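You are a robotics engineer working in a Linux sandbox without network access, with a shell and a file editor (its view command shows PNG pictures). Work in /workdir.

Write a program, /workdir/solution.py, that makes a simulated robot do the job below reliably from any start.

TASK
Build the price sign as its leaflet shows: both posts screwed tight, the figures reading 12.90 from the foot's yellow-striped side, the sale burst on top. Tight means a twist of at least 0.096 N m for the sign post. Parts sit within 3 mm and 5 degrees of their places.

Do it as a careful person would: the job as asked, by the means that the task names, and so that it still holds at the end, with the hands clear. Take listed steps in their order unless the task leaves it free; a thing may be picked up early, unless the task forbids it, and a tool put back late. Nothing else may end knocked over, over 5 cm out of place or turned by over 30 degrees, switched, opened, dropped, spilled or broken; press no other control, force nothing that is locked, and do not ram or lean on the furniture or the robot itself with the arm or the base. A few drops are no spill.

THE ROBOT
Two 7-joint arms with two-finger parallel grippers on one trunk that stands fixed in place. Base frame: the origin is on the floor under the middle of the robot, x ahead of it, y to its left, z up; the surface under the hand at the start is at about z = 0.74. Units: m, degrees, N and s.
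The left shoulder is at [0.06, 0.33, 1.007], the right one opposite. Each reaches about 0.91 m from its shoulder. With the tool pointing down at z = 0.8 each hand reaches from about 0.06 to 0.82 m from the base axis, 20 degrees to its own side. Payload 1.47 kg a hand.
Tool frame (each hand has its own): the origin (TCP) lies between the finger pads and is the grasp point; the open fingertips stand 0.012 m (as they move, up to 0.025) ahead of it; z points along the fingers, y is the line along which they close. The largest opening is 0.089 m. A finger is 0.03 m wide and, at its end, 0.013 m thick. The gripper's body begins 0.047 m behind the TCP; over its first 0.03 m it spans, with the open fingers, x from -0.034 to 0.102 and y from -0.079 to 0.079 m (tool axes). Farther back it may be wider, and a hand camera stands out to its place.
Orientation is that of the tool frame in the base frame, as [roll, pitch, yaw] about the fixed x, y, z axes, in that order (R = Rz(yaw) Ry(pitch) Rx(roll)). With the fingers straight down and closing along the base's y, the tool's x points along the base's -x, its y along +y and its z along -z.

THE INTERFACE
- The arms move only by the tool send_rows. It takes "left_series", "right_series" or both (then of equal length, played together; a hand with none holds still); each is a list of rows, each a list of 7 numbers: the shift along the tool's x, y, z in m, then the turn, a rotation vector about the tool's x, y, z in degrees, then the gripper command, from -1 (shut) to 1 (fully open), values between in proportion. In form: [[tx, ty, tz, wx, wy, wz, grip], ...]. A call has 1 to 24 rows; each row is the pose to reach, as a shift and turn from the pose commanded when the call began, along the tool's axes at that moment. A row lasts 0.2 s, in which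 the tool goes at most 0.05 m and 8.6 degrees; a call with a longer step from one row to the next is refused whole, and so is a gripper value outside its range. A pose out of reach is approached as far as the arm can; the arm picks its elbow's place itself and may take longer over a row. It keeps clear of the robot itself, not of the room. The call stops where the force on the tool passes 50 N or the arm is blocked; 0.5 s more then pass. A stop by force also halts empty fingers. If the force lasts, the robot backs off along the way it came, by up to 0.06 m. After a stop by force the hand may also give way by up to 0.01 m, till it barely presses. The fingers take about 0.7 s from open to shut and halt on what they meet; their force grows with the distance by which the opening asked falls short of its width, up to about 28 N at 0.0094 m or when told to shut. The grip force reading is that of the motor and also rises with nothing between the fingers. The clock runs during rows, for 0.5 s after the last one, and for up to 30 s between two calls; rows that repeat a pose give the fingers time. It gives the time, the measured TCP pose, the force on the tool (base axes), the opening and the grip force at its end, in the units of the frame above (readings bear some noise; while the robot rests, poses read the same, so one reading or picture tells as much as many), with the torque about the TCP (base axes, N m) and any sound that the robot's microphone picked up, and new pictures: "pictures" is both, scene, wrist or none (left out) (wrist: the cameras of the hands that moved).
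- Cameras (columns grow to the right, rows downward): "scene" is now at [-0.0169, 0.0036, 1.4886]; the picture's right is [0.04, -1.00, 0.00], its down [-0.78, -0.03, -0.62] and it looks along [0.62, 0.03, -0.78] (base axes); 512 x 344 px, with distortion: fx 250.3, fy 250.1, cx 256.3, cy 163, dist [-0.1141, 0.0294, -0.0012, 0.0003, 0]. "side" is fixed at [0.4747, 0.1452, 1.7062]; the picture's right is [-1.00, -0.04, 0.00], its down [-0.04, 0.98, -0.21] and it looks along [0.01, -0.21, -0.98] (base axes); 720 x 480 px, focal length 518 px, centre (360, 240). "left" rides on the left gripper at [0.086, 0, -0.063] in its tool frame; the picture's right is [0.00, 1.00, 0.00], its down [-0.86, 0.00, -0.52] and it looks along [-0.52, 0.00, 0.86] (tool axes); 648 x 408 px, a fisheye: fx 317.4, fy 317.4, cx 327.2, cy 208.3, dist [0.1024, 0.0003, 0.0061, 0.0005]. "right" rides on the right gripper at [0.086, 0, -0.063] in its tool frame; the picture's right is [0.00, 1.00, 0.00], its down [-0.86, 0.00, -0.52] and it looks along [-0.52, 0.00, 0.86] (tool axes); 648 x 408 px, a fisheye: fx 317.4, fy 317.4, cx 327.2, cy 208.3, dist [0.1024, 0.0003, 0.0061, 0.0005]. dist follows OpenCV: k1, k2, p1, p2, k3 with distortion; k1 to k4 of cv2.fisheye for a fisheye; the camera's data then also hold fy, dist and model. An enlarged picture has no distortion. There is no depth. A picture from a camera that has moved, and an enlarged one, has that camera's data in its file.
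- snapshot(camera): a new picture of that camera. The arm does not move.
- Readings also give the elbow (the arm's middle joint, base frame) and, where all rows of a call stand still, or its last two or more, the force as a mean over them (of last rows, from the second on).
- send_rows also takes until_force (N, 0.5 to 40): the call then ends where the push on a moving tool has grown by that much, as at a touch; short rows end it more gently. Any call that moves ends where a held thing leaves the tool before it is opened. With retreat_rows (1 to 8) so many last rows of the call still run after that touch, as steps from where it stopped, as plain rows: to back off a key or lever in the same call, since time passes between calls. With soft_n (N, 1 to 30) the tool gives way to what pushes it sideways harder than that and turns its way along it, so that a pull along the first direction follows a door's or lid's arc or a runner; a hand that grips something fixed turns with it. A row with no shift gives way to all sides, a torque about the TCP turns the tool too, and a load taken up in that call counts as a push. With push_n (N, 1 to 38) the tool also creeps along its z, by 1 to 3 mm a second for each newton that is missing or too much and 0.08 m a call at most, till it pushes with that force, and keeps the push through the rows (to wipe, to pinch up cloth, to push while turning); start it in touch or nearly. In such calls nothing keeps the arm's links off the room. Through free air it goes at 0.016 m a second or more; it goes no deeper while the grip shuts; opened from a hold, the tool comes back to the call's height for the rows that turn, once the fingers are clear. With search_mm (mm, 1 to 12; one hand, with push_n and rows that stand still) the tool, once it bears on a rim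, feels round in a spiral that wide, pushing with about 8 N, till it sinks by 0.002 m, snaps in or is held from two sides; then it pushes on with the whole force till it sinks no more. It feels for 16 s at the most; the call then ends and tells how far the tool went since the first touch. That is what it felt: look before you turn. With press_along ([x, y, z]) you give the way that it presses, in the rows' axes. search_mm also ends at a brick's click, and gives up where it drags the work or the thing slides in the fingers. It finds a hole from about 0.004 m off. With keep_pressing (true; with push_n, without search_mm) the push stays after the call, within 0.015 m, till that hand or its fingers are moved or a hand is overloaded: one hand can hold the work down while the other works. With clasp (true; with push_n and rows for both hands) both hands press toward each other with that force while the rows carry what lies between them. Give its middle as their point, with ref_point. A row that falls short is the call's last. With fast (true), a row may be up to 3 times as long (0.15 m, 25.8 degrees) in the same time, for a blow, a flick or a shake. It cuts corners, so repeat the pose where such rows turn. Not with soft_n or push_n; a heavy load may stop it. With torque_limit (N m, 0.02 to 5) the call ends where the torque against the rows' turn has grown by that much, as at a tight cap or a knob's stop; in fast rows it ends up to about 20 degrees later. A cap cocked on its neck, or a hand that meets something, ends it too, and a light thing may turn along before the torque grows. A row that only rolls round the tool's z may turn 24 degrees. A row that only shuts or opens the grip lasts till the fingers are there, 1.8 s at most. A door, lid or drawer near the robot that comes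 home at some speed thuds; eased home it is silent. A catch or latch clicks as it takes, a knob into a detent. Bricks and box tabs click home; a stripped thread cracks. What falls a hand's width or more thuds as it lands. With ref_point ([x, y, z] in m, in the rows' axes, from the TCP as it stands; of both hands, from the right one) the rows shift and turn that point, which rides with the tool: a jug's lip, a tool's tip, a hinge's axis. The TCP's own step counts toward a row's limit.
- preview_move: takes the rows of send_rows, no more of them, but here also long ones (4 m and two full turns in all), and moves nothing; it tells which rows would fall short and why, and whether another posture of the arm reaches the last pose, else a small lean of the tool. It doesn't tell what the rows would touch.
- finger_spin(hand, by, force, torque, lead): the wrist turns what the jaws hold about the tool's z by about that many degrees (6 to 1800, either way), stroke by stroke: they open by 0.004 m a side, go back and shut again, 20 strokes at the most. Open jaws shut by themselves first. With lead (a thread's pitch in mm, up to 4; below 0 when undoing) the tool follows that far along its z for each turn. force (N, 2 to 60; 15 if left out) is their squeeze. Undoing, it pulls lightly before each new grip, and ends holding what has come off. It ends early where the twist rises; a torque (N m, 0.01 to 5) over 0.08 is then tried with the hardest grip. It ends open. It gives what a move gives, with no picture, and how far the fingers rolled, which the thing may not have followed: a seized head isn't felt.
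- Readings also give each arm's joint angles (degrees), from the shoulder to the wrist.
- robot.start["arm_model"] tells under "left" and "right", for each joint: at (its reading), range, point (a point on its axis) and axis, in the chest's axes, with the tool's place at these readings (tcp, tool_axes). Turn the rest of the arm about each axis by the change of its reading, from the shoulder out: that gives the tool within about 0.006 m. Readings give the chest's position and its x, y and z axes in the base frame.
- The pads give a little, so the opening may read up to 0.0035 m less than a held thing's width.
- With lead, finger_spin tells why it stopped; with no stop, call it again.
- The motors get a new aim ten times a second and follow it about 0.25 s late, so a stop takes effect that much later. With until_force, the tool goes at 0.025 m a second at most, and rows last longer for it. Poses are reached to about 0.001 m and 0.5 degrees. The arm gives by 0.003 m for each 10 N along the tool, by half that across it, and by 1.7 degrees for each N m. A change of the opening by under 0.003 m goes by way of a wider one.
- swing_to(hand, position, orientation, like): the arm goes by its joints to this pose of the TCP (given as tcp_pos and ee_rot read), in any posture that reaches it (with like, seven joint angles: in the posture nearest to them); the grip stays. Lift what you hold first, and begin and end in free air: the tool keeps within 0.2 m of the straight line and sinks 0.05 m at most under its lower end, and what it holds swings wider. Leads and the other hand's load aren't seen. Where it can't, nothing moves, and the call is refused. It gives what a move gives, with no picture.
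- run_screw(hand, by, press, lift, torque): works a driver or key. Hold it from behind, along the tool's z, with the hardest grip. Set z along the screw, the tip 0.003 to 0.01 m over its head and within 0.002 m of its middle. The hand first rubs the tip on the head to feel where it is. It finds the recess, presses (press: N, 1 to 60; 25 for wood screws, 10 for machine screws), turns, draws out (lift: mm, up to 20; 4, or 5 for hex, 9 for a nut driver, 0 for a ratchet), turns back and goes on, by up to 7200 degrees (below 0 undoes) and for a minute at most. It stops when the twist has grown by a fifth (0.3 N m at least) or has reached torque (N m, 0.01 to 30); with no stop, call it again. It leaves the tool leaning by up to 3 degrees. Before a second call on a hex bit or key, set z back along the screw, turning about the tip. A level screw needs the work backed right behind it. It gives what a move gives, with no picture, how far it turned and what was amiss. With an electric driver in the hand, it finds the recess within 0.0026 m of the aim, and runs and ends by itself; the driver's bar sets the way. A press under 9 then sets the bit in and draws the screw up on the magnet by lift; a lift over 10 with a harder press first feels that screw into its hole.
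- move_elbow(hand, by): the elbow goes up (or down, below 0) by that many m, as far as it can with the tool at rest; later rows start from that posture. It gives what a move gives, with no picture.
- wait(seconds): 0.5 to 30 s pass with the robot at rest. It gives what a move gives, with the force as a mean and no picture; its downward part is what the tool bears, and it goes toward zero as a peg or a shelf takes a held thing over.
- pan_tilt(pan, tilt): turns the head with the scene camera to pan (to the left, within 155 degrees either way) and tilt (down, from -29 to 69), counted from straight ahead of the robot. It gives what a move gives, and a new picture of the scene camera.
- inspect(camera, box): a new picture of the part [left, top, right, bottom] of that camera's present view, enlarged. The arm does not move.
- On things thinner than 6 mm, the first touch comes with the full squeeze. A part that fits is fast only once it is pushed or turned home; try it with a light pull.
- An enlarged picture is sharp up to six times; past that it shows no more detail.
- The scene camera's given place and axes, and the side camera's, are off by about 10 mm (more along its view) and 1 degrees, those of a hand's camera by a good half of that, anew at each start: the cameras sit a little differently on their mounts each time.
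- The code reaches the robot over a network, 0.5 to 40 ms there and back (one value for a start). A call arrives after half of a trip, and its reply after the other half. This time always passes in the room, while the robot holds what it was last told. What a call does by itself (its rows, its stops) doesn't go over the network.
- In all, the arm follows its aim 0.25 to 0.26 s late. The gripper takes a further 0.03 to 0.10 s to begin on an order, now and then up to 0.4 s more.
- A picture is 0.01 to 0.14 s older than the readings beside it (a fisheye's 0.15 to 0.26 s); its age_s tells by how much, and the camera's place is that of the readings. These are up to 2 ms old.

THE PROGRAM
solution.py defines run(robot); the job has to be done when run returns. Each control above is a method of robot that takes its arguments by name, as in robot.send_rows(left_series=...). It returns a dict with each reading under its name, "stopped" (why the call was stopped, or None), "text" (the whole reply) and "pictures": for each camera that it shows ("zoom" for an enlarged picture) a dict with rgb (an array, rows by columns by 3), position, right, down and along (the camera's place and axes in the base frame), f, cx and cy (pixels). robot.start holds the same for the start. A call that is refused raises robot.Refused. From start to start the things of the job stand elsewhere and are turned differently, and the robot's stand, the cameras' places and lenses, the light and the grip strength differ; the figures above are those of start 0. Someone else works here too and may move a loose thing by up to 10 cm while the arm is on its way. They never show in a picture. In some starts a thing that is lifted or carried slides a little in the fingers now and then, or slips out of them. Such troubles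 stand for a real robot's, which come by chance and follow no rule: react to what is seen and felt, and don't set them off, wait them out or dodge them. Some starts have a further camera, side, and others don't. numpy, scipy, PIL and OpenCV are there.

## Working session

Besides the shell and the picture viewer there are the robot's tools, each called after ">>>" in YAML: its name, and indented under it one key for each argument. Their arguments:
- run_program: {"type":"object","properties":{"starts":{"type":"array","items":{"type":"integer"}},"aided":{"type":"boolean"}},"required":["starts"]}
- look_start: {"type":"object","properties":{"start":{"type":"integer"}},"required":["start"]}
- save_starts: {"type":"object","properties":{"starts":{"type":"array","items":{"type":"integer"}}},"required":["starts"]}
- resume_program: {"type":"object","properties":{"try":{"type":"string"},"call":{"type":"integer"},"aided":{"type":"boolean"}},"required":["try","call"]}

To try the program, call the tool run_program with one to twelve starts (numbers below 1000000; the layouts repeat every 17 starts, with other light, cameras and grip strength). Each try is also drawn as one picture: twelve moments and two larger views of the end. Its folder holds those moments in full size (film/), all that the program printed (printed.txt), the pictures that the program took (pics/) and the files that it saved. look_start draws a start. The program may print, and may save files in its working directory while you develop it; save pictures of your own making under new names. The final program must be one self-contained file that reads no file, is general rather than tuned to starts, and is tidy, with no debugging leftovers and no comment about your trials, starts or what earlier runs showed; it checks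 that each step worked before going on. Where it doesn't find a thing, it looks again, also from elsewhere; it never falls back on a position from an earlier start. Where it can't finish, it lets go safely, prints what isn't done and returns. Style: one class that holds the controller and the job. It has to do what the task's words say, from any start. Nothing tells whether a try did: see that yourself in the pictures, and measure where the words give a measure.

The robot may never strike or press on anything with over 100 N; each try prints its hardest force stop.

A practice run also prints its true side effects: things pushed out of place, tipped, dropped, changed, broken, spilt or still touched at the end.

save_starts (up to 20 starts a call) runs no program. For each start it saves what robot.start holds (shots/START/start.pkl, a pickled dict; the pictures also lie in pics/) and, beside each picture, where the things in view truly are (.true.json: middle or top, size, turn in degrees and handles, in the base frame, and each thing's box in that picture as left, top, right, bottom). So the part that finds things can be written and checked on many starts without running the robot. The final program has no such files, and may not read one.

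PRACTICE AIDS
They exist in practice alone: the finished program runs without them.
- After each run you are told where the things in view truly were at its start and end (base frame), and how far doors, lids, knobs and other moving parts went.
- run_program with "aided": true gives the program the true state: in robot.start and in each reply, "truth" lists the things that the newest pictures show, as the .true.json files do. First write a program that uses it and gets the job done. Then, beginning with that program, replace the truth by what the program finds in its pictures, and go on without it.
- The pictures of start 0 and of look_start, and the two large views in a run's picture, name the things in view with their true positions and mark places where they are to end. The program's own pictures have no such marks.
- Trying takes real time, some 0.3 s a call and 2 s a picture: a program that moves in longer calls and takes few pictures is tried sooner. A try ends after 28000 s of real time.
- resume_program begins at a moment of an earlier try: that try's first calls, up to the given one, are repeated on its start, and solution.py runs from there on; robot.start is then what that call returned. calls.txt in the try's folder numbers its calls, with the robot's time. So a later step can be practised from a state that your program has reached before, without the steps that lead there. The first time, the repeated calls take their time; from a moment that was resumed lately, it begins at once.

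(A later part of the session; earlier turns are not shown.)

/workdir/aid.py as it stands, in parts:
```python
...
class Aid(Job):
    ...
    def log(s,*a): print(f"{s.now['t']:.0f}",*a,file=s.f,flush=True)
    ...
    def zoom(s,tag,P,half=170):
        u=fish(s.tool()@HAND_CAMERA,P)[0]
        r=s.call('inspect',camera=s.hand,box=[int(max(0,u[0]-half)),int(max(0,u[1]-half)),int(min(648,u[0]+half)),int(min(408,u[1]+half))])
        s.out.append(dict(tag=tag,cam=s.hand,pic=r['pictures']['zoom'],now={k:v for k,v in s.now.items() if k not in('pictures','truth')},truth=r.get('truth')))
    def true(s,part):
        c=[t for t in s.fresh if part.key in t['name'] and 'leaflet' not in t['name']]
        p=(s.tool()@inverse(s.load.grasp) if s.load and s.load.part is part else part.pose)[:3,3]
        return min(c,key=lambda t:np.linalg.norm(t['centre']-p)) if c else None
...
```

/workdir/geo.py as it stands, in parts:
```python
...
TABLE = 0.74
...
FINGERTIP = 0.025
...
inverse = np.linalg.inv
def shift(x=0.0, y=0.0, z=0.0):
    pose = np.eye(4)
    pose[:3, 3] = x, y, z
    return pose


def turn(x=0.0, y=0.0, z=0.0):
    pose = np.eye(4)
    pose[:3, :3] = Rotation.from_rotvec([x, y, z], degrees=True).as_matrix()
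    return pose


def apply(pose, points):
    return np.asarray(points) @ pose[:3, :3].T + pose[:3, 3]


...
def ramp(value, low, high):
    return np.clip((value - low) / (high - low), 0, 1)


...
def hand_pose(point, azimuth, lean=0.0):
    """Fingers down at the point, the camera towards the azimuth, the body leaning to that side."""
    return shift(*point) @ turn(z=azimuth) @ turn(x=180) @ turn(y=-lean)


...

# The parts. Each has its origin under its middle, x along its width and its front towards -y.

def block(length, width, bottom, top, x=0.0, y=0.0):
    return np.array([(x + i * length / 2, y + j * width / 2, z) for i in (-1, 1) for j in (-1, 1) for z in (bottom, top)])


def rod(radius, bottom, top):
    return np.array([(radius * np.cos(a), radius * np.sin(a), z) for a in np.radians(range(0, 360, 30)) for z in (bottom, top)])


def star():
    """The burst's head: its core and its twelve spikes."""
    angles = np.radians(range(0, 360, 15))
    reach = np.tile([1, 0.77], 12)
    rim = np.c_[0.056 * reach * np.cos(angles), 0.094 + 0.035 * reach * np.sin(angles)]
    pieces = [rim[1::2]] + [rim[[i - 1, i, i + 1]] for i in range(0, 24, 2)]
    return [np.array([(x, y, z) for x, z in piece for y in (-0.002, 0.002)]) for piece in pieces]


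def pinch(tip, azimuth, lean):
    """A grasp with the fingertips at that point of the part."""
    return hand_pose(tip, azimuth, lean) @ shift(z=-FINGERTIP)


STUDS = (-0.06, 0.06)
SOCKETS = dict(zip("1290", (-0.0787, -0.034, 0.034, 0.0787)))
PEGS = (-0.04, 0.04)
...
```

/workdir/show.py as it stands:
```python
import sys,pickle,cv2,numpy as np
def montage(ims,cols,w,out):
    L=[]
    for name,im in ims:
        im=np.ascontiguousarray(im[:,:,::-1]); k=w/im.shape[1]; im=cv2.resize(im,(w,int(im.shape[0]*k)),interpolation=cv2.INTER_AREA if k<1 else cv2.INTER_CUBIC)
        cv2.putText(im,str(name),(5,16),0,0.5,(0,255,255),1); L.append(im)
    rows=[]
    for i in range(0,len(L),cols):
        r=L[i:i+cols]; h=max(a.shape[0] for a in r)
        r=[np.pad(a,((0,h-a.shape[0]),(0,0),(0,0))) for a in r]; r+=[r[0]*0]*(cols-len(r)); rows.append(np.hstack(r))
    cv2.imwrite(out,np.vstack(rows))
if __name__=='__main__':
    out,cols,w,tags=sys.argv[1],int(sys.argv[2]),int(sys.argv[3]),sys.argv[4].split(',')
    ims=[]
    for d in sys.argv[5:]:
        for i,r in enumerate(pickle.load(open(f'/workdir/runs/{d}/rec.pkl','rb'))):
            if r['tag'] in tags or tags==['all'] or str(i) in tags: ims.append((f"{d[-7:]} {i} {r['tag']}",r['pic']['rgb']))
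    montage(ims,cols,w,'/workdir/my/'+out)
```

View /workdir/my/a.png

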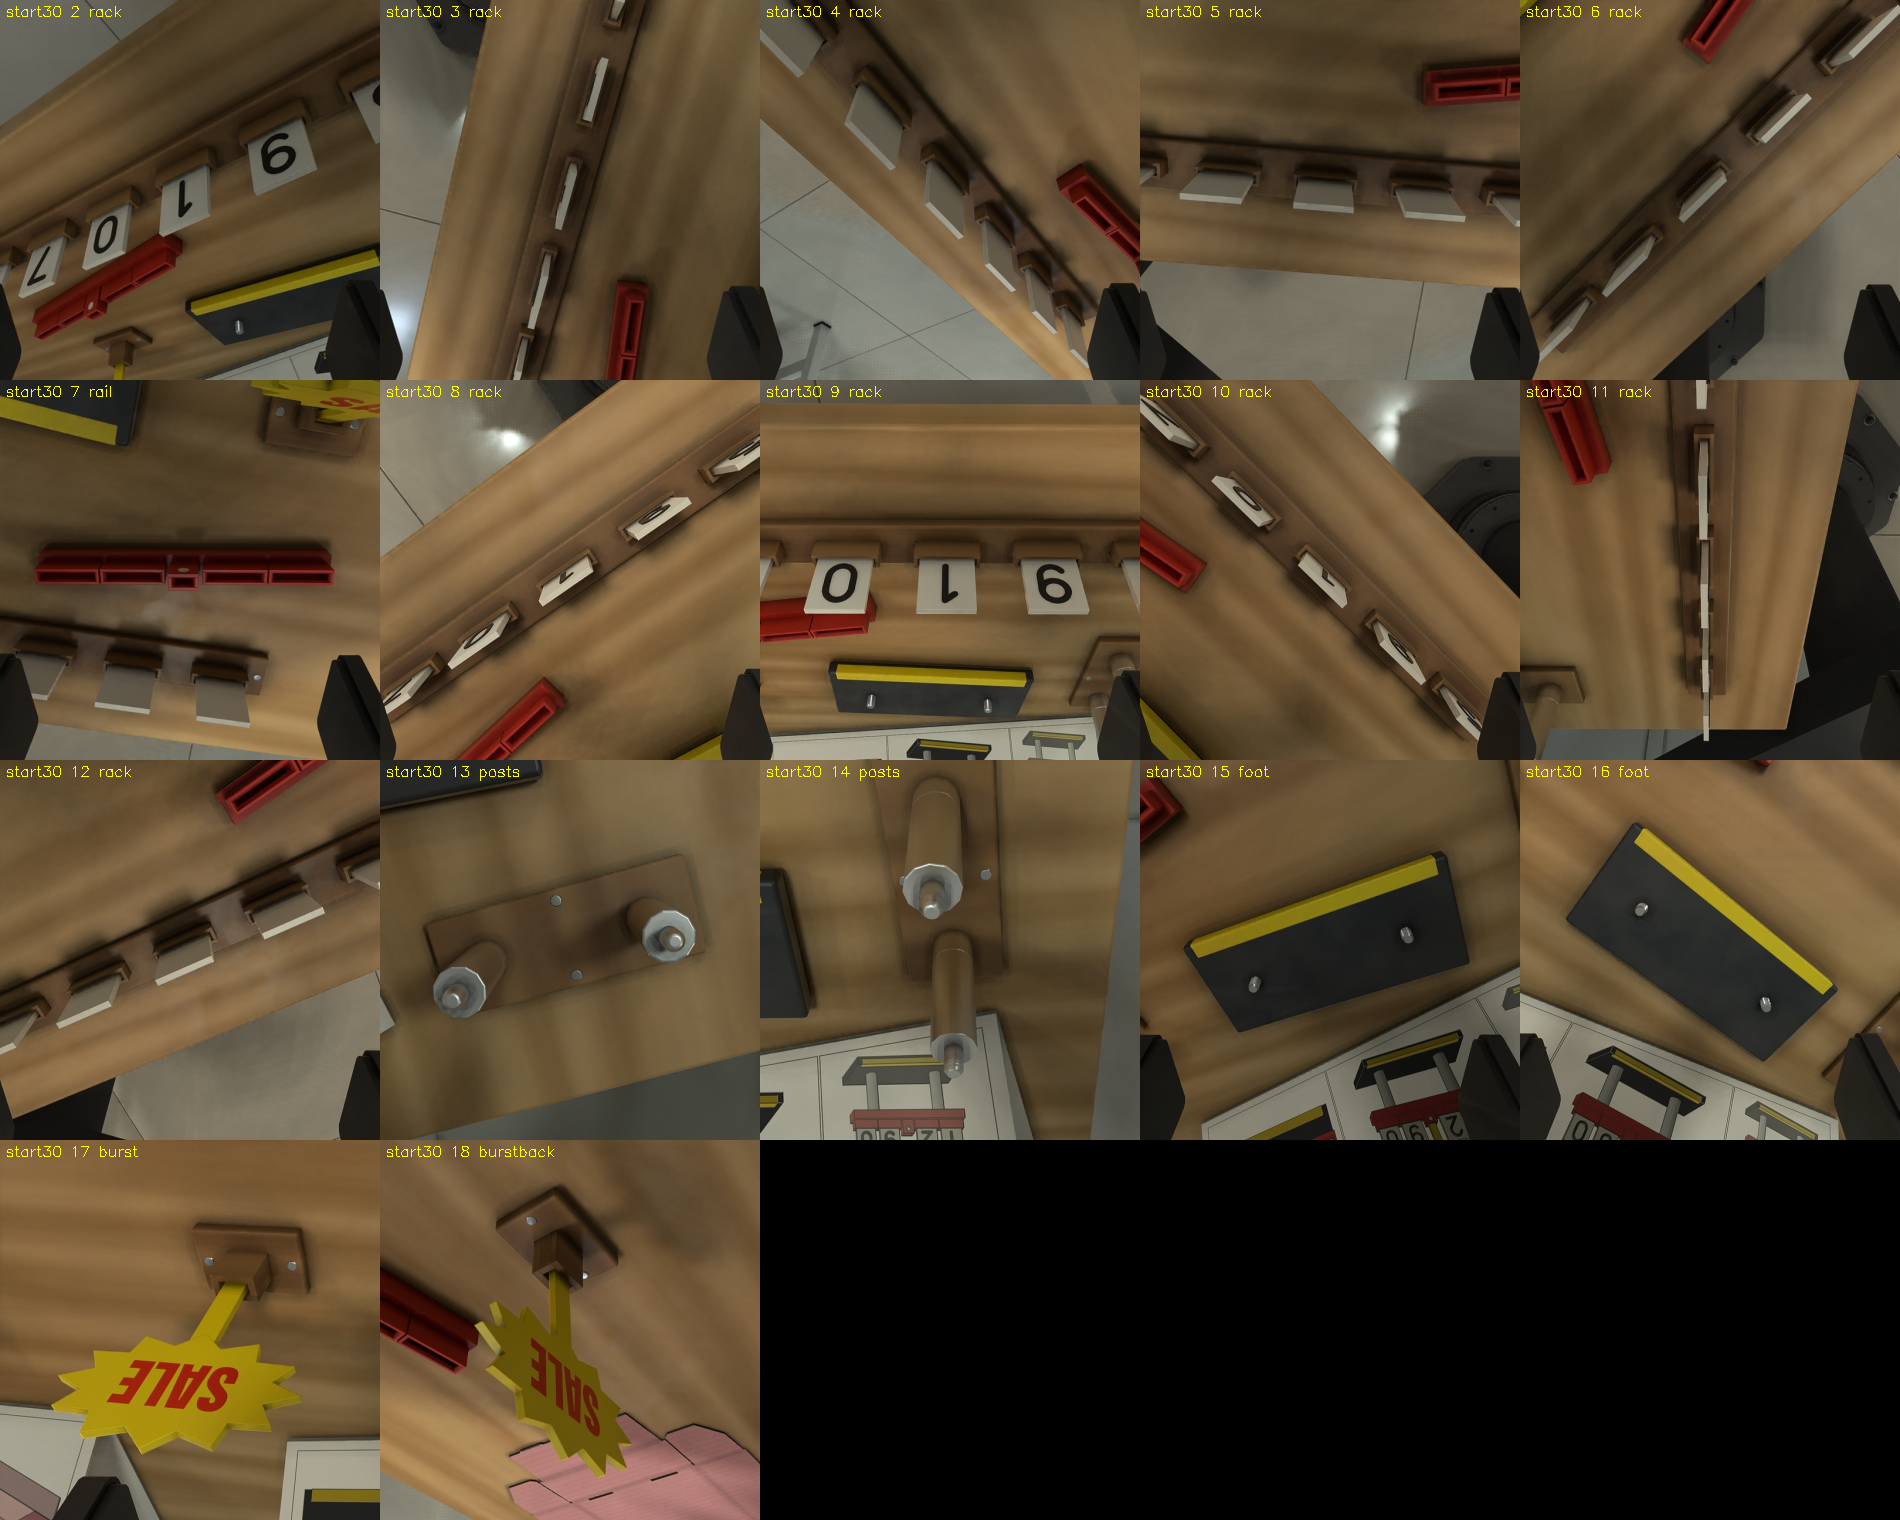

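```bash
cd /workdir; cat > dv.py <<'E'
"""development helpers"""
import sys; sys.path.insert(0,'/workdir')
from geo import *
import pickle,glob,json,time
from show import montage
np.set_printoptions(precision=3,suppress=True,linewidth=200)
def tool(now,h):
    p=shift(*now[h+'_tcp_pos']); p[:3,:3]=Rotation.from_euler('xyz',now[h+'_ee_rot'],degrees=True).as_matrix(); return p
def cam(p):
    C=shift(*p['position']); C[:3,:3]=Rotation.from_matrix(np.array([p['right'],p['down'],p['along']]).T).as_matrix(); return C
def layout(s):
    T={}
    for f in glob.glob(f'/workdir/shots/{s%17}/pics/*.true.json'):
        for t in json.load(open(f))['things']: T[t['name']]=t
    return T
E
cat > /tmp/t.py <<'E'
import sys; sys.path.insert(0,'/workdir')
from dv import *
ims=[]
for s in (35,38,39,40,41,42,43,44):
    r=pickle.load(open(f'runs/012_start{s}/rec.pkl','rb'))[0]; T=layout(s); L=T.get('price sign leaflet'); print(s,L, r['pic']['position'], r['pic']['along'],r['pic']['cx'],r['pic']['cy'])
    if not L or len(ims)>1: continue
    P=shift(*L['centre'][:2],TABLE)@turn(z=L['yaw'])@shift(y=-.0965)@turn(x=-27)
    x,z=np.meshgrid(np.arange(-.3,.3,.001),np.arange(.35,-.1,-.001)); q=apply(inverse(cam(r['pic']))@P,np.dstack([x,0*x,z]))
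    u=(r['pic']['f']*q[...,:2]/q[...,2:]+(r['pic']['cx'],r['pic']['cy'])).astype(np.float32)
    im=cv2.remap(r['pic']['rgb'],u[...,0],u[...,1],1)
    im[::50,::4]=(0,255,255); im[::4,::50]=(0,255,255); ims.append((s,im))
for s in (39,43,45):
    R=pickle.load(open(f'runs/012_start{s}/rec.pkl','rb')); ims.append((s,R[-1]['pic']['rgb']))
    ims.append((s,cv2.imread(sorted(glob.glob(f'runs/012_start{s}/pics/*zoom.png'))[-1])[:,:,::-1]))
montage(ims,4,480,'my/a.png')
E
python3 /tmp/t.py
```

```text
35 None [-0.013  0.     1.494] [ 0.67   0.    -0.742] 273.3 161.7
38 None [-0.013 -0.     1.494] [ 0.669 -0.    -0.743] 273.2 161.7
39 None [-0.013 -0.     1.494] [ 0.669 -0.001 -0.744] 273.6 161.5
40 None [-0.013  0.     1.494] [ 0.669  0.    -0.743] 273.6 161.6
41 None [-0.013  0.     1.494] [ 0.669  0.001 -0.743] 273.3 161.8
42 None [-0.013  0.     1.494] [ 0.669  0.001 -0.743] 273.3 161.8
43 {'name': 'price sign leaflet', 'centre': [0.753, 0.186, 0.873], 'size': [0.42, 0.193, 0.265], 'yaw': -52.0, 'tilt': 0, 'foot_top_z': [0.74, 1.005], 'box': [198, 210, 504, 443]} [-0.013  0.     1.494] [ 0.67   0.001 -0.743] 273.4 161.7
44 None [-0.013 -0.     1.494] [ 0.668  0.    -0.744] 273.6 161.5
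```

View /workdir/my/a.png

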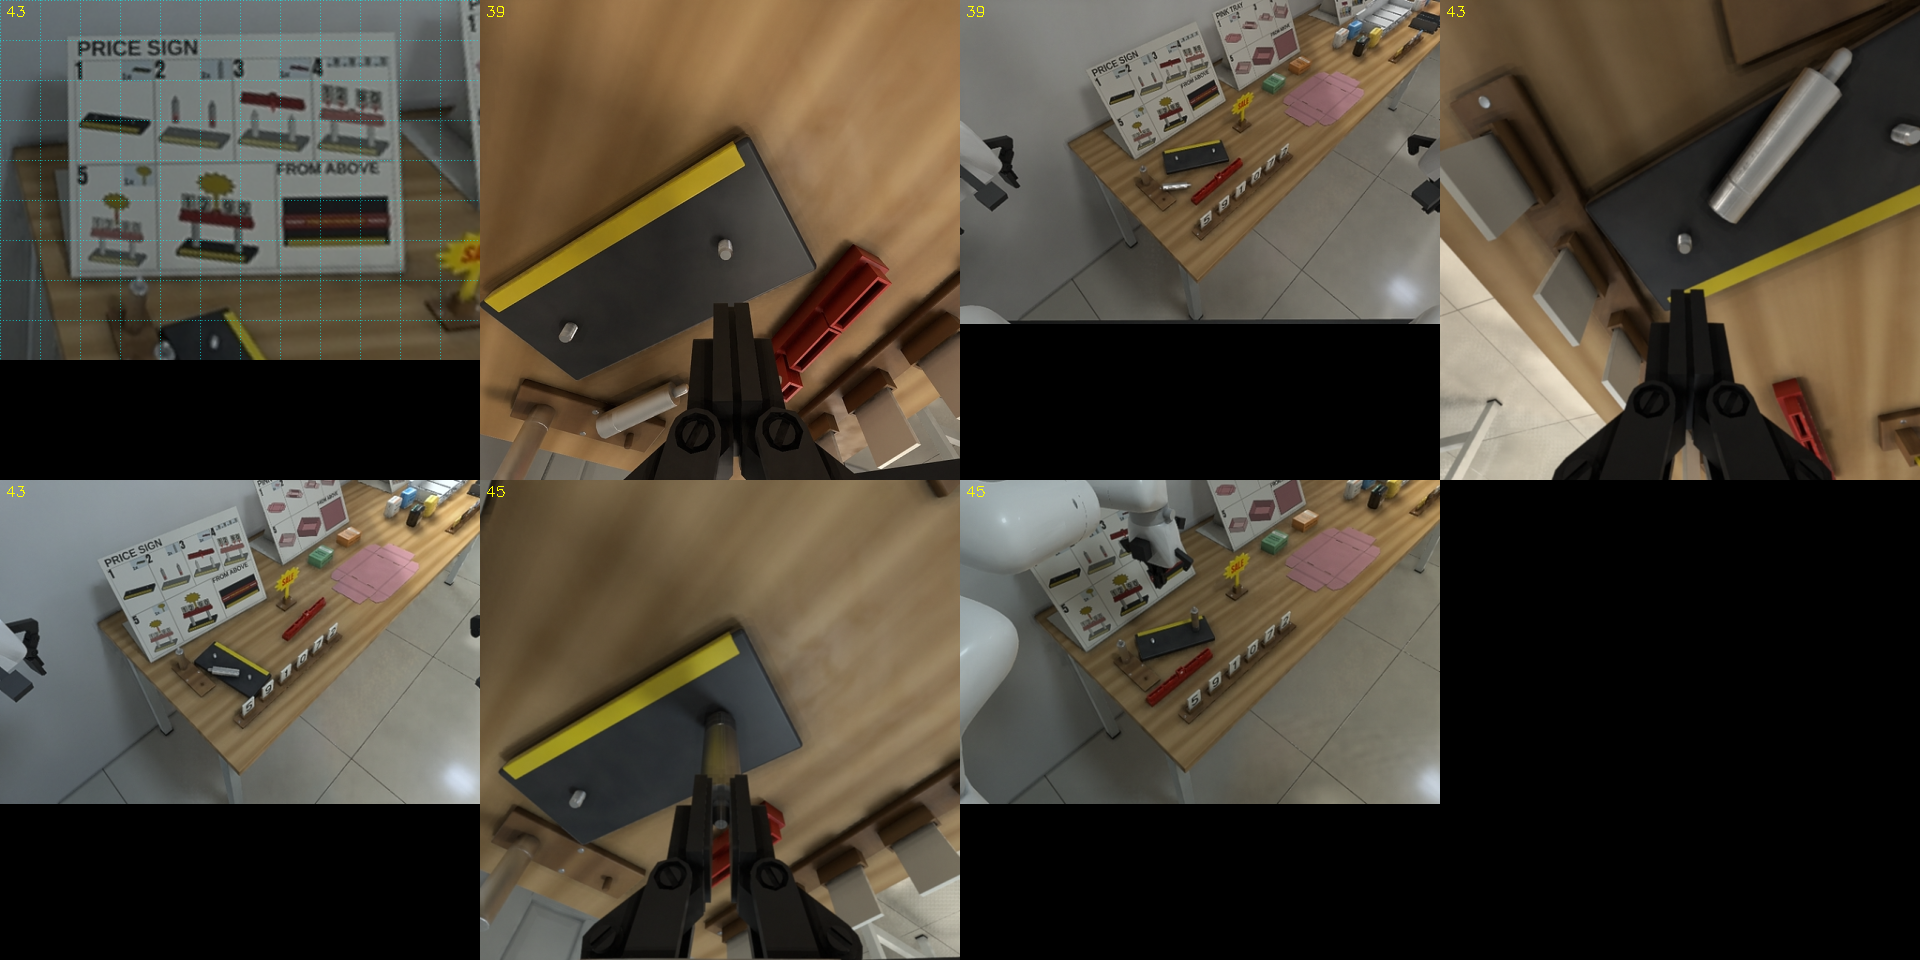

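```bash
cd /workdir; mkdir -p old; cp geo.py ctl.py job.py aid.py old/
python3 - <<'E'
s=open('geo.py').read()
i=s.index('# The parts.')
s=s[:i]+'''# The parts. Each has its origin under its middle, x along its width and its front towards -y.

def block(length, width, bottom, top, x=0.0, y=0.0):
    return np.array([(x + i * length / 2, y + j * width / 2, z) for i in (-1, 1) for j in (-1, 1) for z in (bottom, top)])


def rod(radius, bottom, top, x=0.0):
    return np.array([(x + radius * np.cos(a), radius * np.sin(a), z) for a in np.radians(range(0, 360, 30)) for z in (bottom, top)])


def star():
    """The burst's head: its core and its twelve spikes."""
    angles = np.radians(range(0, 360, 15))
    reach = np.tile([1, 0.77], 12)
    rim = np.c_[0.056 * reach * np.cos(angles), 0.094 + 0.035 * reach * np.sin(angles)]
    pieces = [rim[1::2]] + [rim[[i - 1, i, i + 1]] for i in range(0, 24, 2)]
    return [np.array([(x, y, z) for x, z in piece for y in (-0.002, 0.002)]) for piece in pieces]


def pinch(tip, azimuth, lean):
    """A grasp with the fingertips at that point of the part."""
    return hand_pose(tip, azimuth, lean) @ shift(z=-FINGERTIP)


class_placeholder = None
'''
s=s.replace("class_placeholder = None\n",'''def kind_of(name, solids, looks, **traits):
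    """A kind of thing: the convex solids it fills, and the solids that show in each tint."""
    corners = np.vstack(solids)
    return Record(name=name, solids=solids, looks=looks, corners=corners, middle=(corners.min(0) + corners.max(0)) / 2,
                  boxes=np.array([(solid.min(0), solid.max(0)) for solid in solids]), **traits)


STUDS = (-0.06, 0.06)
SOCKETS = dict(zip("1290", (-0.0787, -0.034, 0.034, 0.0787)))
PEGS = (-0.04, 0.04)
TRAIL = 0.135
RACK_SLOTS = 0.067 * (np.arange(6) - 2.5)
FOOT_TOP, POST_BODY, SOCKET_FLOOR, HOLDER_FLOOR = 0.017, 0.07, 0.015, 0.008

FOOT = kind_of("foot", [block(0.199, 0.09, 0, 0.016)] + [block(0.008, 0.008, 0, 0.029, x) for x in STUDS],
               dict(dark=[block(0.199, 0.09, 0, 0.016)],
                    yellow=[block(0.186, 0.0123, 0.016, 0.0165, y=-0.0392), block(0.186, 0.0003, 0.0065, 0.0165, y=-0.0452)]))
POST_SOLIDS = [rod(0.01, 0, POST_BODY), rod(0.004, POST_BODY, 0.083)]
POST = kind_of("post", POST_SOLIDS, dict(grey=[rod(0.01, POST_BODY - 0.0005, POST_BODY)]), depth=0.012, turns=range(0, 360, 30),
               grasps=[(pinch((0, 0, 0.02), a, 0), 0.02) for a in range(0, 360, 30)])
RAIL_SOLIDS = [block(0.204, 0.022, 0, 0.018), block(0.0193, 0.0115, 0.018, 0.039)] + [
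    block(0.043, 0.0113, 0.018, 0.0295, x) for x in SOCKETS.values()]
RAIL = kind_of("rail", RAIL_SOLIDS, dict(red=RAIL_SOLIDS), depth=0.013, turns=(0, 180),
               grasps=[(pinch((0, 0, 0.019 + 0.016 * abs(np.sin(np.radians(lean)))), a, lean), 0.0115)
                       for a in (0, 180) for lean in (0, 12, -12, -24, -36)])
TILE_SOLIDS = [block(0.036, 0.0045, 0, 0.056)]
TILE = kind_of("tile", TILE_SOLIDS, dict(pale=TILE_SOLIDS), depth=0.015, turns=(0,),
               grasps=[(pinch((0, 0, 0.0185 + abs(lean) / 4000), a, lean), 0.0045)
                       for a in (0, 180) for lean in (0, 12, -12, 24, -24, -36)])
BURST_SOLIDS = [block(0.012, 0.004, 0, 0.07)] + star()
BURST = kind_of("burst", BURST_SOLIDS, dict(yellow=BURST_SOLIDS), depth=0.025, turns=(0, 180),
                grasps=[(pinch((0, 0, 0.094), a, lean) @ shift(z=0.02 - abs(lean) / 2000), 0.004)
                        for a in (0, 180) for lean in (0, 15, -15, -30, -40, -50, -60)])
RACK = kind_of("rack", [block(0.41, 0.03, 0, HOLDER_FLOOR)] + [block(0.044, 0.013, 0, 0.023, x) for x in RACK_SLOTS],
               dict(pale=[block(0.036, 0.0045, 0.022, 0.064, x) for x in RACK_SLOTS]))
HOLDER = kind_of("post holder", [block(0.13, 0.05, 0, HOLDER_FLOOR)] + [block(0.008, 0.008, 0, 0.02, x) for x in PEGS],
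                 dict(grey=[rod(0.01, 0.0775, 0.078, x) for x in PEGS]))
STAND = kind_of("burst stand", [block(0.06, 0.04, 0, HOLDER_FLOOR), block(0.026, 0.018, 0, 0.034)], {})
LEAFLET = kind_of("leaflet", [block(0.43, 0.02, -0.02, 0.3, y=0.01)],
                  dict(pale=[block(0.42, 0, 0, 0.297)], dark=[block(0.135, 0, 0.03, 0.095, 0.125)]))
''')
open('geo.py','w').write(s)
E
cat > see.py <<'E'
from geo import *


# Pictures. A view is an enlarged picture with the pose of its camera.

def tints(rgb):
    """How much each pixel looks like each material, from 0 to 255."""
    logs = np.log(cv2.GaussianBlur(rgb.astype(np.float32), (0, 0), 0.8) + 4)
    warm, sunny = logs[..., 0] - logs[..., 1], logs[..., 1] - logs[..., 2]
    red = ramp(warm, 0.45, 0.85) * ramp(warm - sunny, -0.1, 0.2)
    yellow = ramp(sunny - warm, 0.4, 0.9)
    grey = ramp(warm + sunny, 0.55, 0.2) * ramp(warm, -0.35, -0.2) * ramp(warm, 0.35, 0.2)
    wood = ramp(warm + sunny, 0.3, 0.5) * ramp(sunny, 0.1, 0.25) * (1 - red) * (1 - yellow)
    light = logs.mean(2) - np.average(logs.mean(2), weights=wood + 1e-3)
    pale, dark = grey * ramp(light, -0.4, 0), (1 - red) * (1 - yellow) * np.maximum(grey, ramp(light, -0.8, -1.3)) * ramp(light, 0.2, -0.2)
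    return {name: np.uint8(255 * tint) for name, tint in
            dict(red=red, yellow=yellow, grey=grey, wood=wood, pale=pale, dark=dark).items()}


def project(view, points):
    local = apply(inverse(view.camera), points)
    return np.clip(view.f * local[..., :2] / np.maximum(local[..., 2:], 1e-3) + view.centre, -2e4, 2e4)


def sample(image, pixels):
    pixels = np.float32(pixels).reshape(len(pixels), -1, 2)
    return np.float32(cv2.remap(image, pixels, None, cv2.INTER_LINEAR)) / 255


def silhouette(shape, pieces):
    mask = np.zeros(shape, np.uint8)
    for pixels in pieces:
        cv2.fillConvexPoly(mask, cv2.convexHull(np.int32(np.round(pixels * 8))), 255, shift=3)
    return mask


def hidden(eye, points, things):
    """Which points lie behind or inside one of the things."""
    result = np.zeros(len(points), bool)
    for thing in things:
        back = inverse(thing.pose)
        start = apply(back, points)
        way = apply(back, eye) - start + 1e-9
        way /= np.linalg.norm(way, axis=1, keepdims=True)
        low, high = ((thing.kind.boxes[:, side] + inset - start[:, None]) / way[:, None] for side, inset in ((0, 5e-4), (1, -5e-4)))
        result |= (np.maximum(low, high).min(2) > np.maximum(np.minimum(low, high).max(2), 0)).any(1)
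    return result


def outline(view, solids):
    """Points along the solids' outline in the view, with the outward directions in the picture."""
    pieces = [project(view, solid) for solid in solids]
    points, normals = [np.zeros((0, 3))], [np.zeros((0, 2))]
    for solid, pixels in zip(solids, pieces):
        ring = cv2.convexHull(np.float32(pixels), returnPoints=False)[:, 0]
        for first, second in zip(ring, np.roll(ring, -1)):
            way = pixels[second] - pixels[first]
            length = np.hypot(*way)
            if 3 < length < 4000:
                count = int(np.ceil(length / 9))
                points.append(solid[first] + (np.arange(count)[:, None] + 0.5) / count * (solid[second] - solid[first]))
                normals.append(np.tile(way[::-1] * (1, -1) / length, (count, 1)))
    points, normals = np.vstack(points), np.vstack(normals)
    if len(points):
        outer = sample(silhouette(view.free.shape, pieces), project(view, points) + 2.5 * normals)[:, 0] < 0.3
        points, normals = points[outer], normals[outer]
    return points, normals


def edge_offsets(view, tint, pixels, normals, reach):
    """How far out from each pixel the tint ends, and how clearly."""
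    steps = np.arange(-reach - 6, reach + 6.1, 0.5)
    lines = [np.clip(pixels[:, None] + steps[:, None] * normals[:, None] + normals[:, None, ::-1] * (side, -side),
                     0, np.array(view.free.shape[::-1]) - 1) for side in (-1.5, 0, 1.5)]
    share, colour, free = (np.mean([sample(image, line) for line in lines], 0) for image in (view.tints[tint], view.rgb, view.free))
    contrast = (share[:, 7:-17] - share[:, 17:-7]) * free[:, 7:-17] * free[:, 17:-7]
    best = np.argmax(contrast * np.exp(-0.5 * (steps[12:-12] / reach) ** 2), 1)
    change = np.linalg.norm(np.gradient(colour, axis=1), axis=2)
    rows = np.arange(len(pixels))[:, None]
    peak = best + 7 + np.argmax(change[rows, best[:, None] + 7 + np.arange(11)], 1)
    near = peak[:, None] + np.arange(-4, 5)
    weight = np.maximum(change[rows, near] - 0.4 * change[rows, peak[:, None]], 1e-9)
    return np.average(steps[near], 1, weight), contrast[rows[:, 0], best]


def edges(view, part, others, reach):
    """The visible points of the part's outline, and where the picture has them.

    Each row holds a point, the pixels by which it moves outward for a metre along each axis,
    its offset in pixels and the contrast of the edge found."""
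    rows, eye = [np.zeros((0, 8))], view.camera[:3, 3]
    for tint, solids in part.kind.looks.items():
        points, normals = outline(view, [apply(part.pose, solid) for solid in solids])
        if not len(points):
            continue
        pixels = project(view, points)
        seen = (sample(view.free, pixels)[:, 0] > 0.9) & ~hidden(eye, points, others + [part] * (len(part.kind.looks) > 1))
        if seen.any():
            points, normals, pixels = points[seen], normals[seen], pixels[seen]
            slope = np.stack([((project(view, points + step) - pixels) * normals).sum(1) for step in 1e-5 * np.eye(3)], 1) / 1e-5
            rows.append(np.column_stack([points, slope, *edge_offsets(view, tint, pixels, normals, reach)]))
    return np.vstack(rows)


def agreement(views, part, others):
    """The share of the part's visible outline that the views bear out."""
    found = np.vstack([edges(view, part, others, 2) for view in views])
    return np.sum(ramp(found[:, 7], 0.1, 0.35) * ramp(np.abs(found[:, 6]), 3, 1.5)) / (len(found) + 3)


def nudge(change):
    return shift(*change[:3] / 1000) @ turn(*change[3:])


def leverage(frame, found):
    """The pixels by which each edge moves for a millimetre along, and a degree about, the frame's axes."""
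    arm, slope = found[:, :3] - frame[:3, 3], found[:, 3:6]
    return np.hstack([slope @ frame[:3, :3] / 1000, np.radians(np.cross(arm, slope) @ frame[:3, :3])])


def adjust(views, parts, others, spread, reaches=(16, 8, 4, 3), axes=np.eye(4), mount_spread=(0,) * 6):
    """Moves the parts, and the camera on its mount, till the outlines fit the views. Returns the camera's move.

    The spreads say how many millimetres and degrees each is likely to be off."""
    spreads = np.r_[np.tile(spread, len(parts)), mount_spread] + 1e-4
    total, mount = np.zeros(len(spreads)), np.eye(4)
    for reach in reaches:
        frames = [shift(*apply(part.pose, part.kind.middle) - axes[:3, 3]) @ axes for part in parts]
        slopes, offsets = [], []
        for view, (index, part) in product(views, enumerate(parts)):
            found = edges(view, part, [other for other in others if other is not part], reach)
            found = found[found[:, 7] > 0.25]
            slope = np.zeros((len(found), len(parts) + 1, 6))
            slope[:, index], slope[:, -1] = leverage(frames[index], found), -leverage(view.camera, found)
            slopes.append(slope.reshape(-1, len(spreads)))
            offsets.append(found[:, 6])
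        slopes, offsets, step = np.vstack(slopes), np.concatenate(offsets), np.zeros(len(spreads))
        for scale in reach * np.array([1, 0.5, 0.3, 0.2, 0.2]):
            weighted = 0.3 * slopes.T / (scale ** 2 + (offsets - slopes @ step) ** 2)
            step = np.linalg.solve(weighted @ slopes + np.diag(spreads ** -2), weighted @ offsets - total / spreads ** 2)
        total += step
        *moves, camera_move = (nudge(change) for change in step.reshape(-1, 6))
        for part, frame, move in zip(parts, frames, moves):
            part.pose = frame @ move @ inverse(frame) @ part.pose
        for view in views:
            view.camera = view.camera @ camera_move
        mount = mount @ camera_move
    return mount


def search(views, kind, poses, radius, step, known=(), count=1):
    """Slides each pose over the table, as far as the radius, and returns the best (score, pose) pairs.

    The known things are left out of the pictures."""
    span, ring = int(radius / step), np.ones((7, 7), np.uint8)
    corners = np.vstack([solid for solids in kind.looks.values() for solid in solids])
    frees = [view.free & ~cv2.dilate(silhouette(view.free.shape, [
        project(view, apply(thing.pose, solid)) for thing in known for solids in thing.kind.looks.values() for solid in solids]), ring)
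        for view in views]
    planes, scores = {}, []
    for pose in poses:
        middle = np.round(apply(pose, corners.mean(0)) / (0.03, 0.03, 0.004)) * (0.03, 0.03, 0.004)
        half = span + int((1.5 * np.linalg.norm(corners - corners.mean(0), axis=1).max() + 0.03) / step) + 5
        key, layers = tuple(middle), []
        if key not in planes:
            grid = middle + step * np.dstack([*np.mgrid[-half:half + 1, -half:half + 1][::-1], np.zeros((2 * half + 1,) * 2)])
            planes[key] = [{tint: sample(image, project(view, grid)) for tint, image in dict(view.tints, free=free).items()
                            if tint in (*kind.looks, "free")} for view, free in zip(views, frees)]
        for tint, solids in kind.looks.items():
            total = 0
            for view, plane in zip(views, planes[key]):
                eye = view.camera[:3, 3]
                rays = [apply(pose, solid) - eye for solid in solids]
                pieces = [(eye + ray * (middle[2] - eye[2]) / np.minimum(ray[:, 2:], -0.01) - middle)[:, :2] / step + half for ray in rays]
                low = np.clip(np.int32(np.vstack(pieces).min(0)) - 4, span, 2 * half - span - 1)
                high = np.clip(np.int32(np.vstack(pieces).max(0)) + 6, low + 1, 2 * half - span + 1)
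                inner = silhouette((high - low)[::-1], [piece - low for piece in pieces])
                outer = cv2.dilate(inner, ring) - inner
                share, free = (plane[name][low[1] - span:high[1] + span, low[0] - span:high[0] + span] for name in (tint, "free"))
                for image, mask, sign in ((share * free, inner, 1), (share * free + 0.4 * (1 - free), outer, -1)):
                    total += sign * cv2.matchTemplate(image, np.float32(mask / (mask.sum() + 1)), cv2.TM_CCORR)
            layers.append(np.maximum(total / len(views), 0))
        scores.append(np.prod(layers, 0) ** (1 / len(layers)))
    best, which, results = np.max(scores, 0), np.argmax(scores, 0), []
    for _ in range(count):
        row, column = np.unravel_index(best.argmax(), best.shape)
        results.append((best[row, column], shift((column - span) * step, (row - span) * step) @ poses[which[row, column]]))
        cv2.circle(best, (int(column), int(row)), int(0.03 / step), -1, -1)
    return results
E
cat >> dv.py <<'E'
from see import *
def mkview(pic,camera,name='scene'):
    free=np.zeros(pic['rgb'].shape[:2],np.uint8); free[4:-4,4:-4]=255
    return Record(rgb=pic['rgb'],f=pic['f'],centre=np.array([pic['cx'],pic['cy']]),camera=camera,tints=tints(pic['rgb']),free=free,name=name)
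def scenes():
    out=[]
    for d in sorted(glob.glob('/workdir/runs/01[123]_*')):
        f=sorted(glob.glob(d+'/pics/*zoom.png'))[0]; p=json.load(open(f[:-3]+'json')); p['rgb']=np.ascontiguousarray(cv2.imread(f)[:,:,::-1])
        out.append((int(d.split('start')[1]),p))
    return out
def draw(view,things,im=None,col=(0,255,255)):
    im=view.rgb.copy() if im is None else im
    for t in things:
        for solids in t.kind.looks.values():
            p,n=outline(view,[apply(t.pose,s) for s in solids])
            if len(p):
                for u in project(view,p): cv2.circle(im,(int(u[0]*8),int(u[1]*8)),6,col,-1,cv2.LINE_AA,3)
    return im
E
cat > /tmp/t.py <<'E'
import sys; sys.path.insert(0,'/workdir')
from dv import *
S=scenes(); ims=[]
for s,p in S[3:6]+S[9:10]:
    v=mkview(p,cam(p)); t=v.tints
    ims+=[(s,p['rgb']),('red,yel,wood',np.dstack([t['red'],t['yellow'],t['wood']//2])),('pale,dark,grey',np.dstack([t['pale'],t['dark'],t['grey']]))]
montage(ims,3,512,'my/a.png')
E
python3 /tmp/t.py
```

```text
(no output)
```

View /workdir/my/a.png

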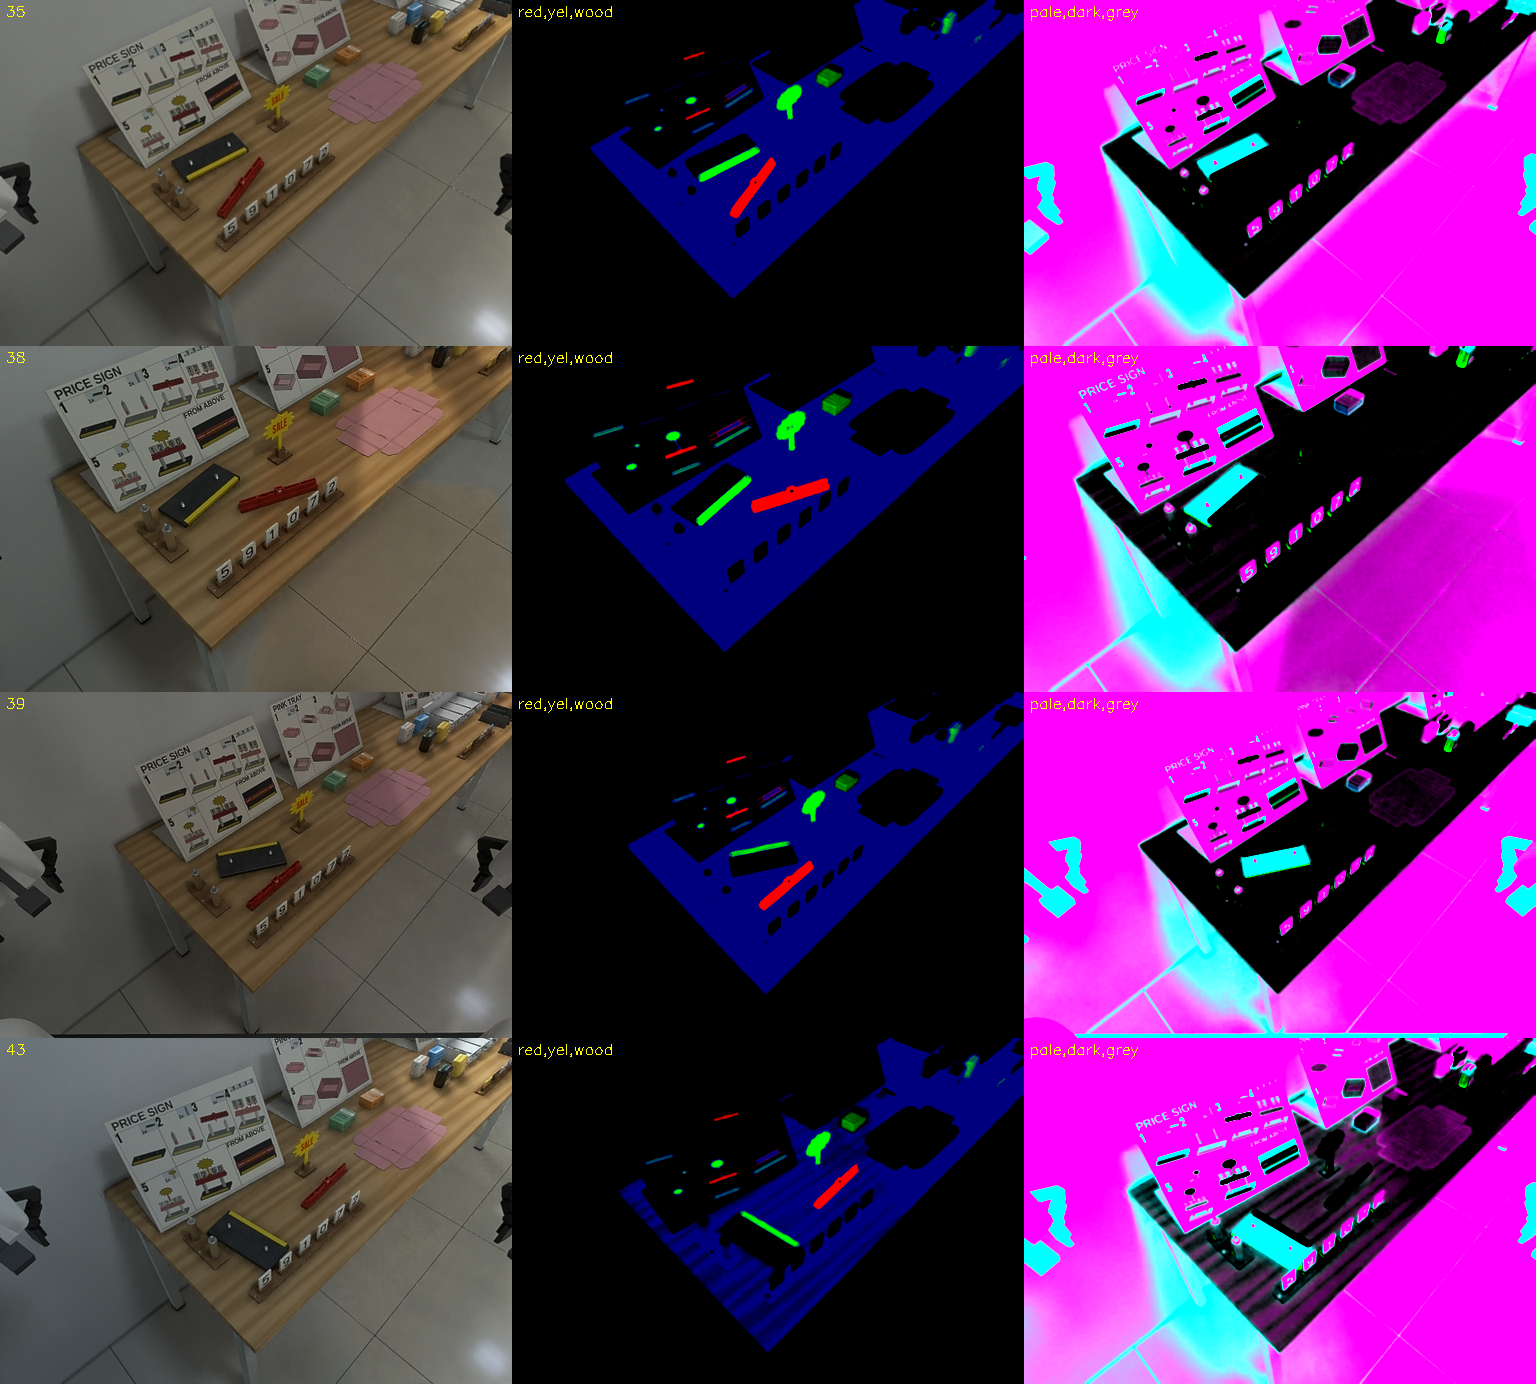

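```bash
cd /workdir; cat > /tmp/t.py <<'E'
import sys; sys.path.insert(0,'/workdir')
from dv import *
def ab(rgb):
    l=np.log(cv2.GaussianBlur(rgb.astype(np.float32),(0,0),.8)+4); return l[...,0]-l[...,1],l[...,1]-l[...,2],l.mean(2)
def st(rgb):
    a,b,l=ab(rgb); w=(a+b>.33)&(a>.08)&(a<.45)&(b>.2)&(b<.65); g=(abs(a)<.12)&(abs(b)<.16)&(l>np.median(l[w])-.2)
    return np.array([np.median(a[w]),np.median(b[w]),np.median(l[w]),w.mean(),np.median(a[g]) if g.any() else 0,np.median(b[g]) if g.any() else 0])
for s,p in scenes()[:15]:
    print(s,st(p['rgb']).round(2),end=' ')
    f=glob.glob(f'runs/01[12]_start{s}/rec.pkl')[0]; R=pickle.load(open(f,'rb'))
    for h in HANDS:
        X=np.array([st(r['pic']['rgb']) for r in R if r['cam']==h])
        if len(X): print(h[0],np.median(X,0)[[0,1,2,4,5]].round(2),X[:,:2].std(0).round(2),X[:,3].min().round(2),end=' ')
    print()
E
python3 /tmp/t.py
```

```text
0 [ 0.2   0.4   4.33  0.23 -0.02  0.06] r [0.19 0.39 4.51 0.   0.09] [0.01 0.01] 0.44 
2 [ 0.23  0.41  4.32  0.35 -0.02  0.04] l [ 0.2   0.35  4.42 -0.    0.06] [0.03 0.03] 0.38 
3 [0.22 0.43 4.33 0.31 0.01 0.1 ] l [0.25 0.44 4.33 0.05 0.12] [0.01 0.02] 0.36 
35 [0.21 0.41 4.39 0.22 0.   0.08] l [ 0.21  0.36  4.58 -0.01  0.04] [0.01 0.01] 0.36 r [0.24 0.38 4.49 0.03 0.07] [0.01 0.01] 0.43 
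38 [ 0.25  0.44  4.32  0.25 -0.02  0.07] l [0.23 0.38 4.58 0.   0.07] [0.03 0.02] 0.41 r [ 0.23  0.39  4.53 -0.01  0.07] [0.01 0.01] 0.49 
39 [0.23 0.4  4.21 0.2  0.02 0.06] r [0.27 0.42 4.45 0.07 0.12] [0.01 0.02] 0.59 
40 [0.23 0.4  4.17 0.19 0.02 0.06] l [0.21 0.33 4.61 0.02 0.04] [0.01 0.01] 0.35 
41 [0.29 0.43 4.21 0.28 0.   0.04] l [0.23 0.38 4.52 0.03 0.09] [0.03 0.02] 0.32 
42 [0.21 0.39 4.58 0.25 0.02 0.09] l [ 0.18  0.36  4.45 -0.01  0.07] [0.01 0.02] 0.38 r [ 0.19  0.35  4.07 -0.03  0.05] [0.01 0.01] 0.53 
43 [ 0.17  0.34  4.39  0.2  -0.05  0.01] r [0.22 0.38 4.32 0.04 0.09] [0. 0.] 0.43 
44 [0.25 0.47 4.46 0.2  0.01 0.11] l [0.23 0.39 4.55 0.02 0.1 ] [0.01 0.02] 0.36 r [ 0.21  0.4   4.46 -0.01  0.08] [0.01 0.01] 0.36 
45 [ 0.18  0.38  4.21  0.24 -0.02  0.06] l [0.17 0.32 4.48 0.   0.07] [0.   0.01] 0.38 r [ 0.2   0.38  4.2  -0.01  0.07] [0.   0.01] 0.56 
46 [0.25 0.46 4.57 0.26 0.05 0.13] l [ 0.21  0.43  4.42 -0.01  0.11] [0.01 0.02] 0.39 r [0.25 0.46 4.07 0.03 0.12] [0. 0.] 0.64 
48 [0.24 0.45 4.11 0.2  0.02 0.1 ] l [0.2  0.38 4.59 0.01 0.09] [0.01 0.01] 0.41 r [0.25 0.43 4.29 0.05 0.13] [0.01 0.02] 0.47 
50 [ 0.2   0.4   4.4   0.23 -0.02  0.06] l [0.19 0.37 4.55 0.   0.07] [0.   0.01] 0.4 r [ 0.19  0.37  4.39 -0.01  0.06] [0.01 0.01] 0.41 
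```

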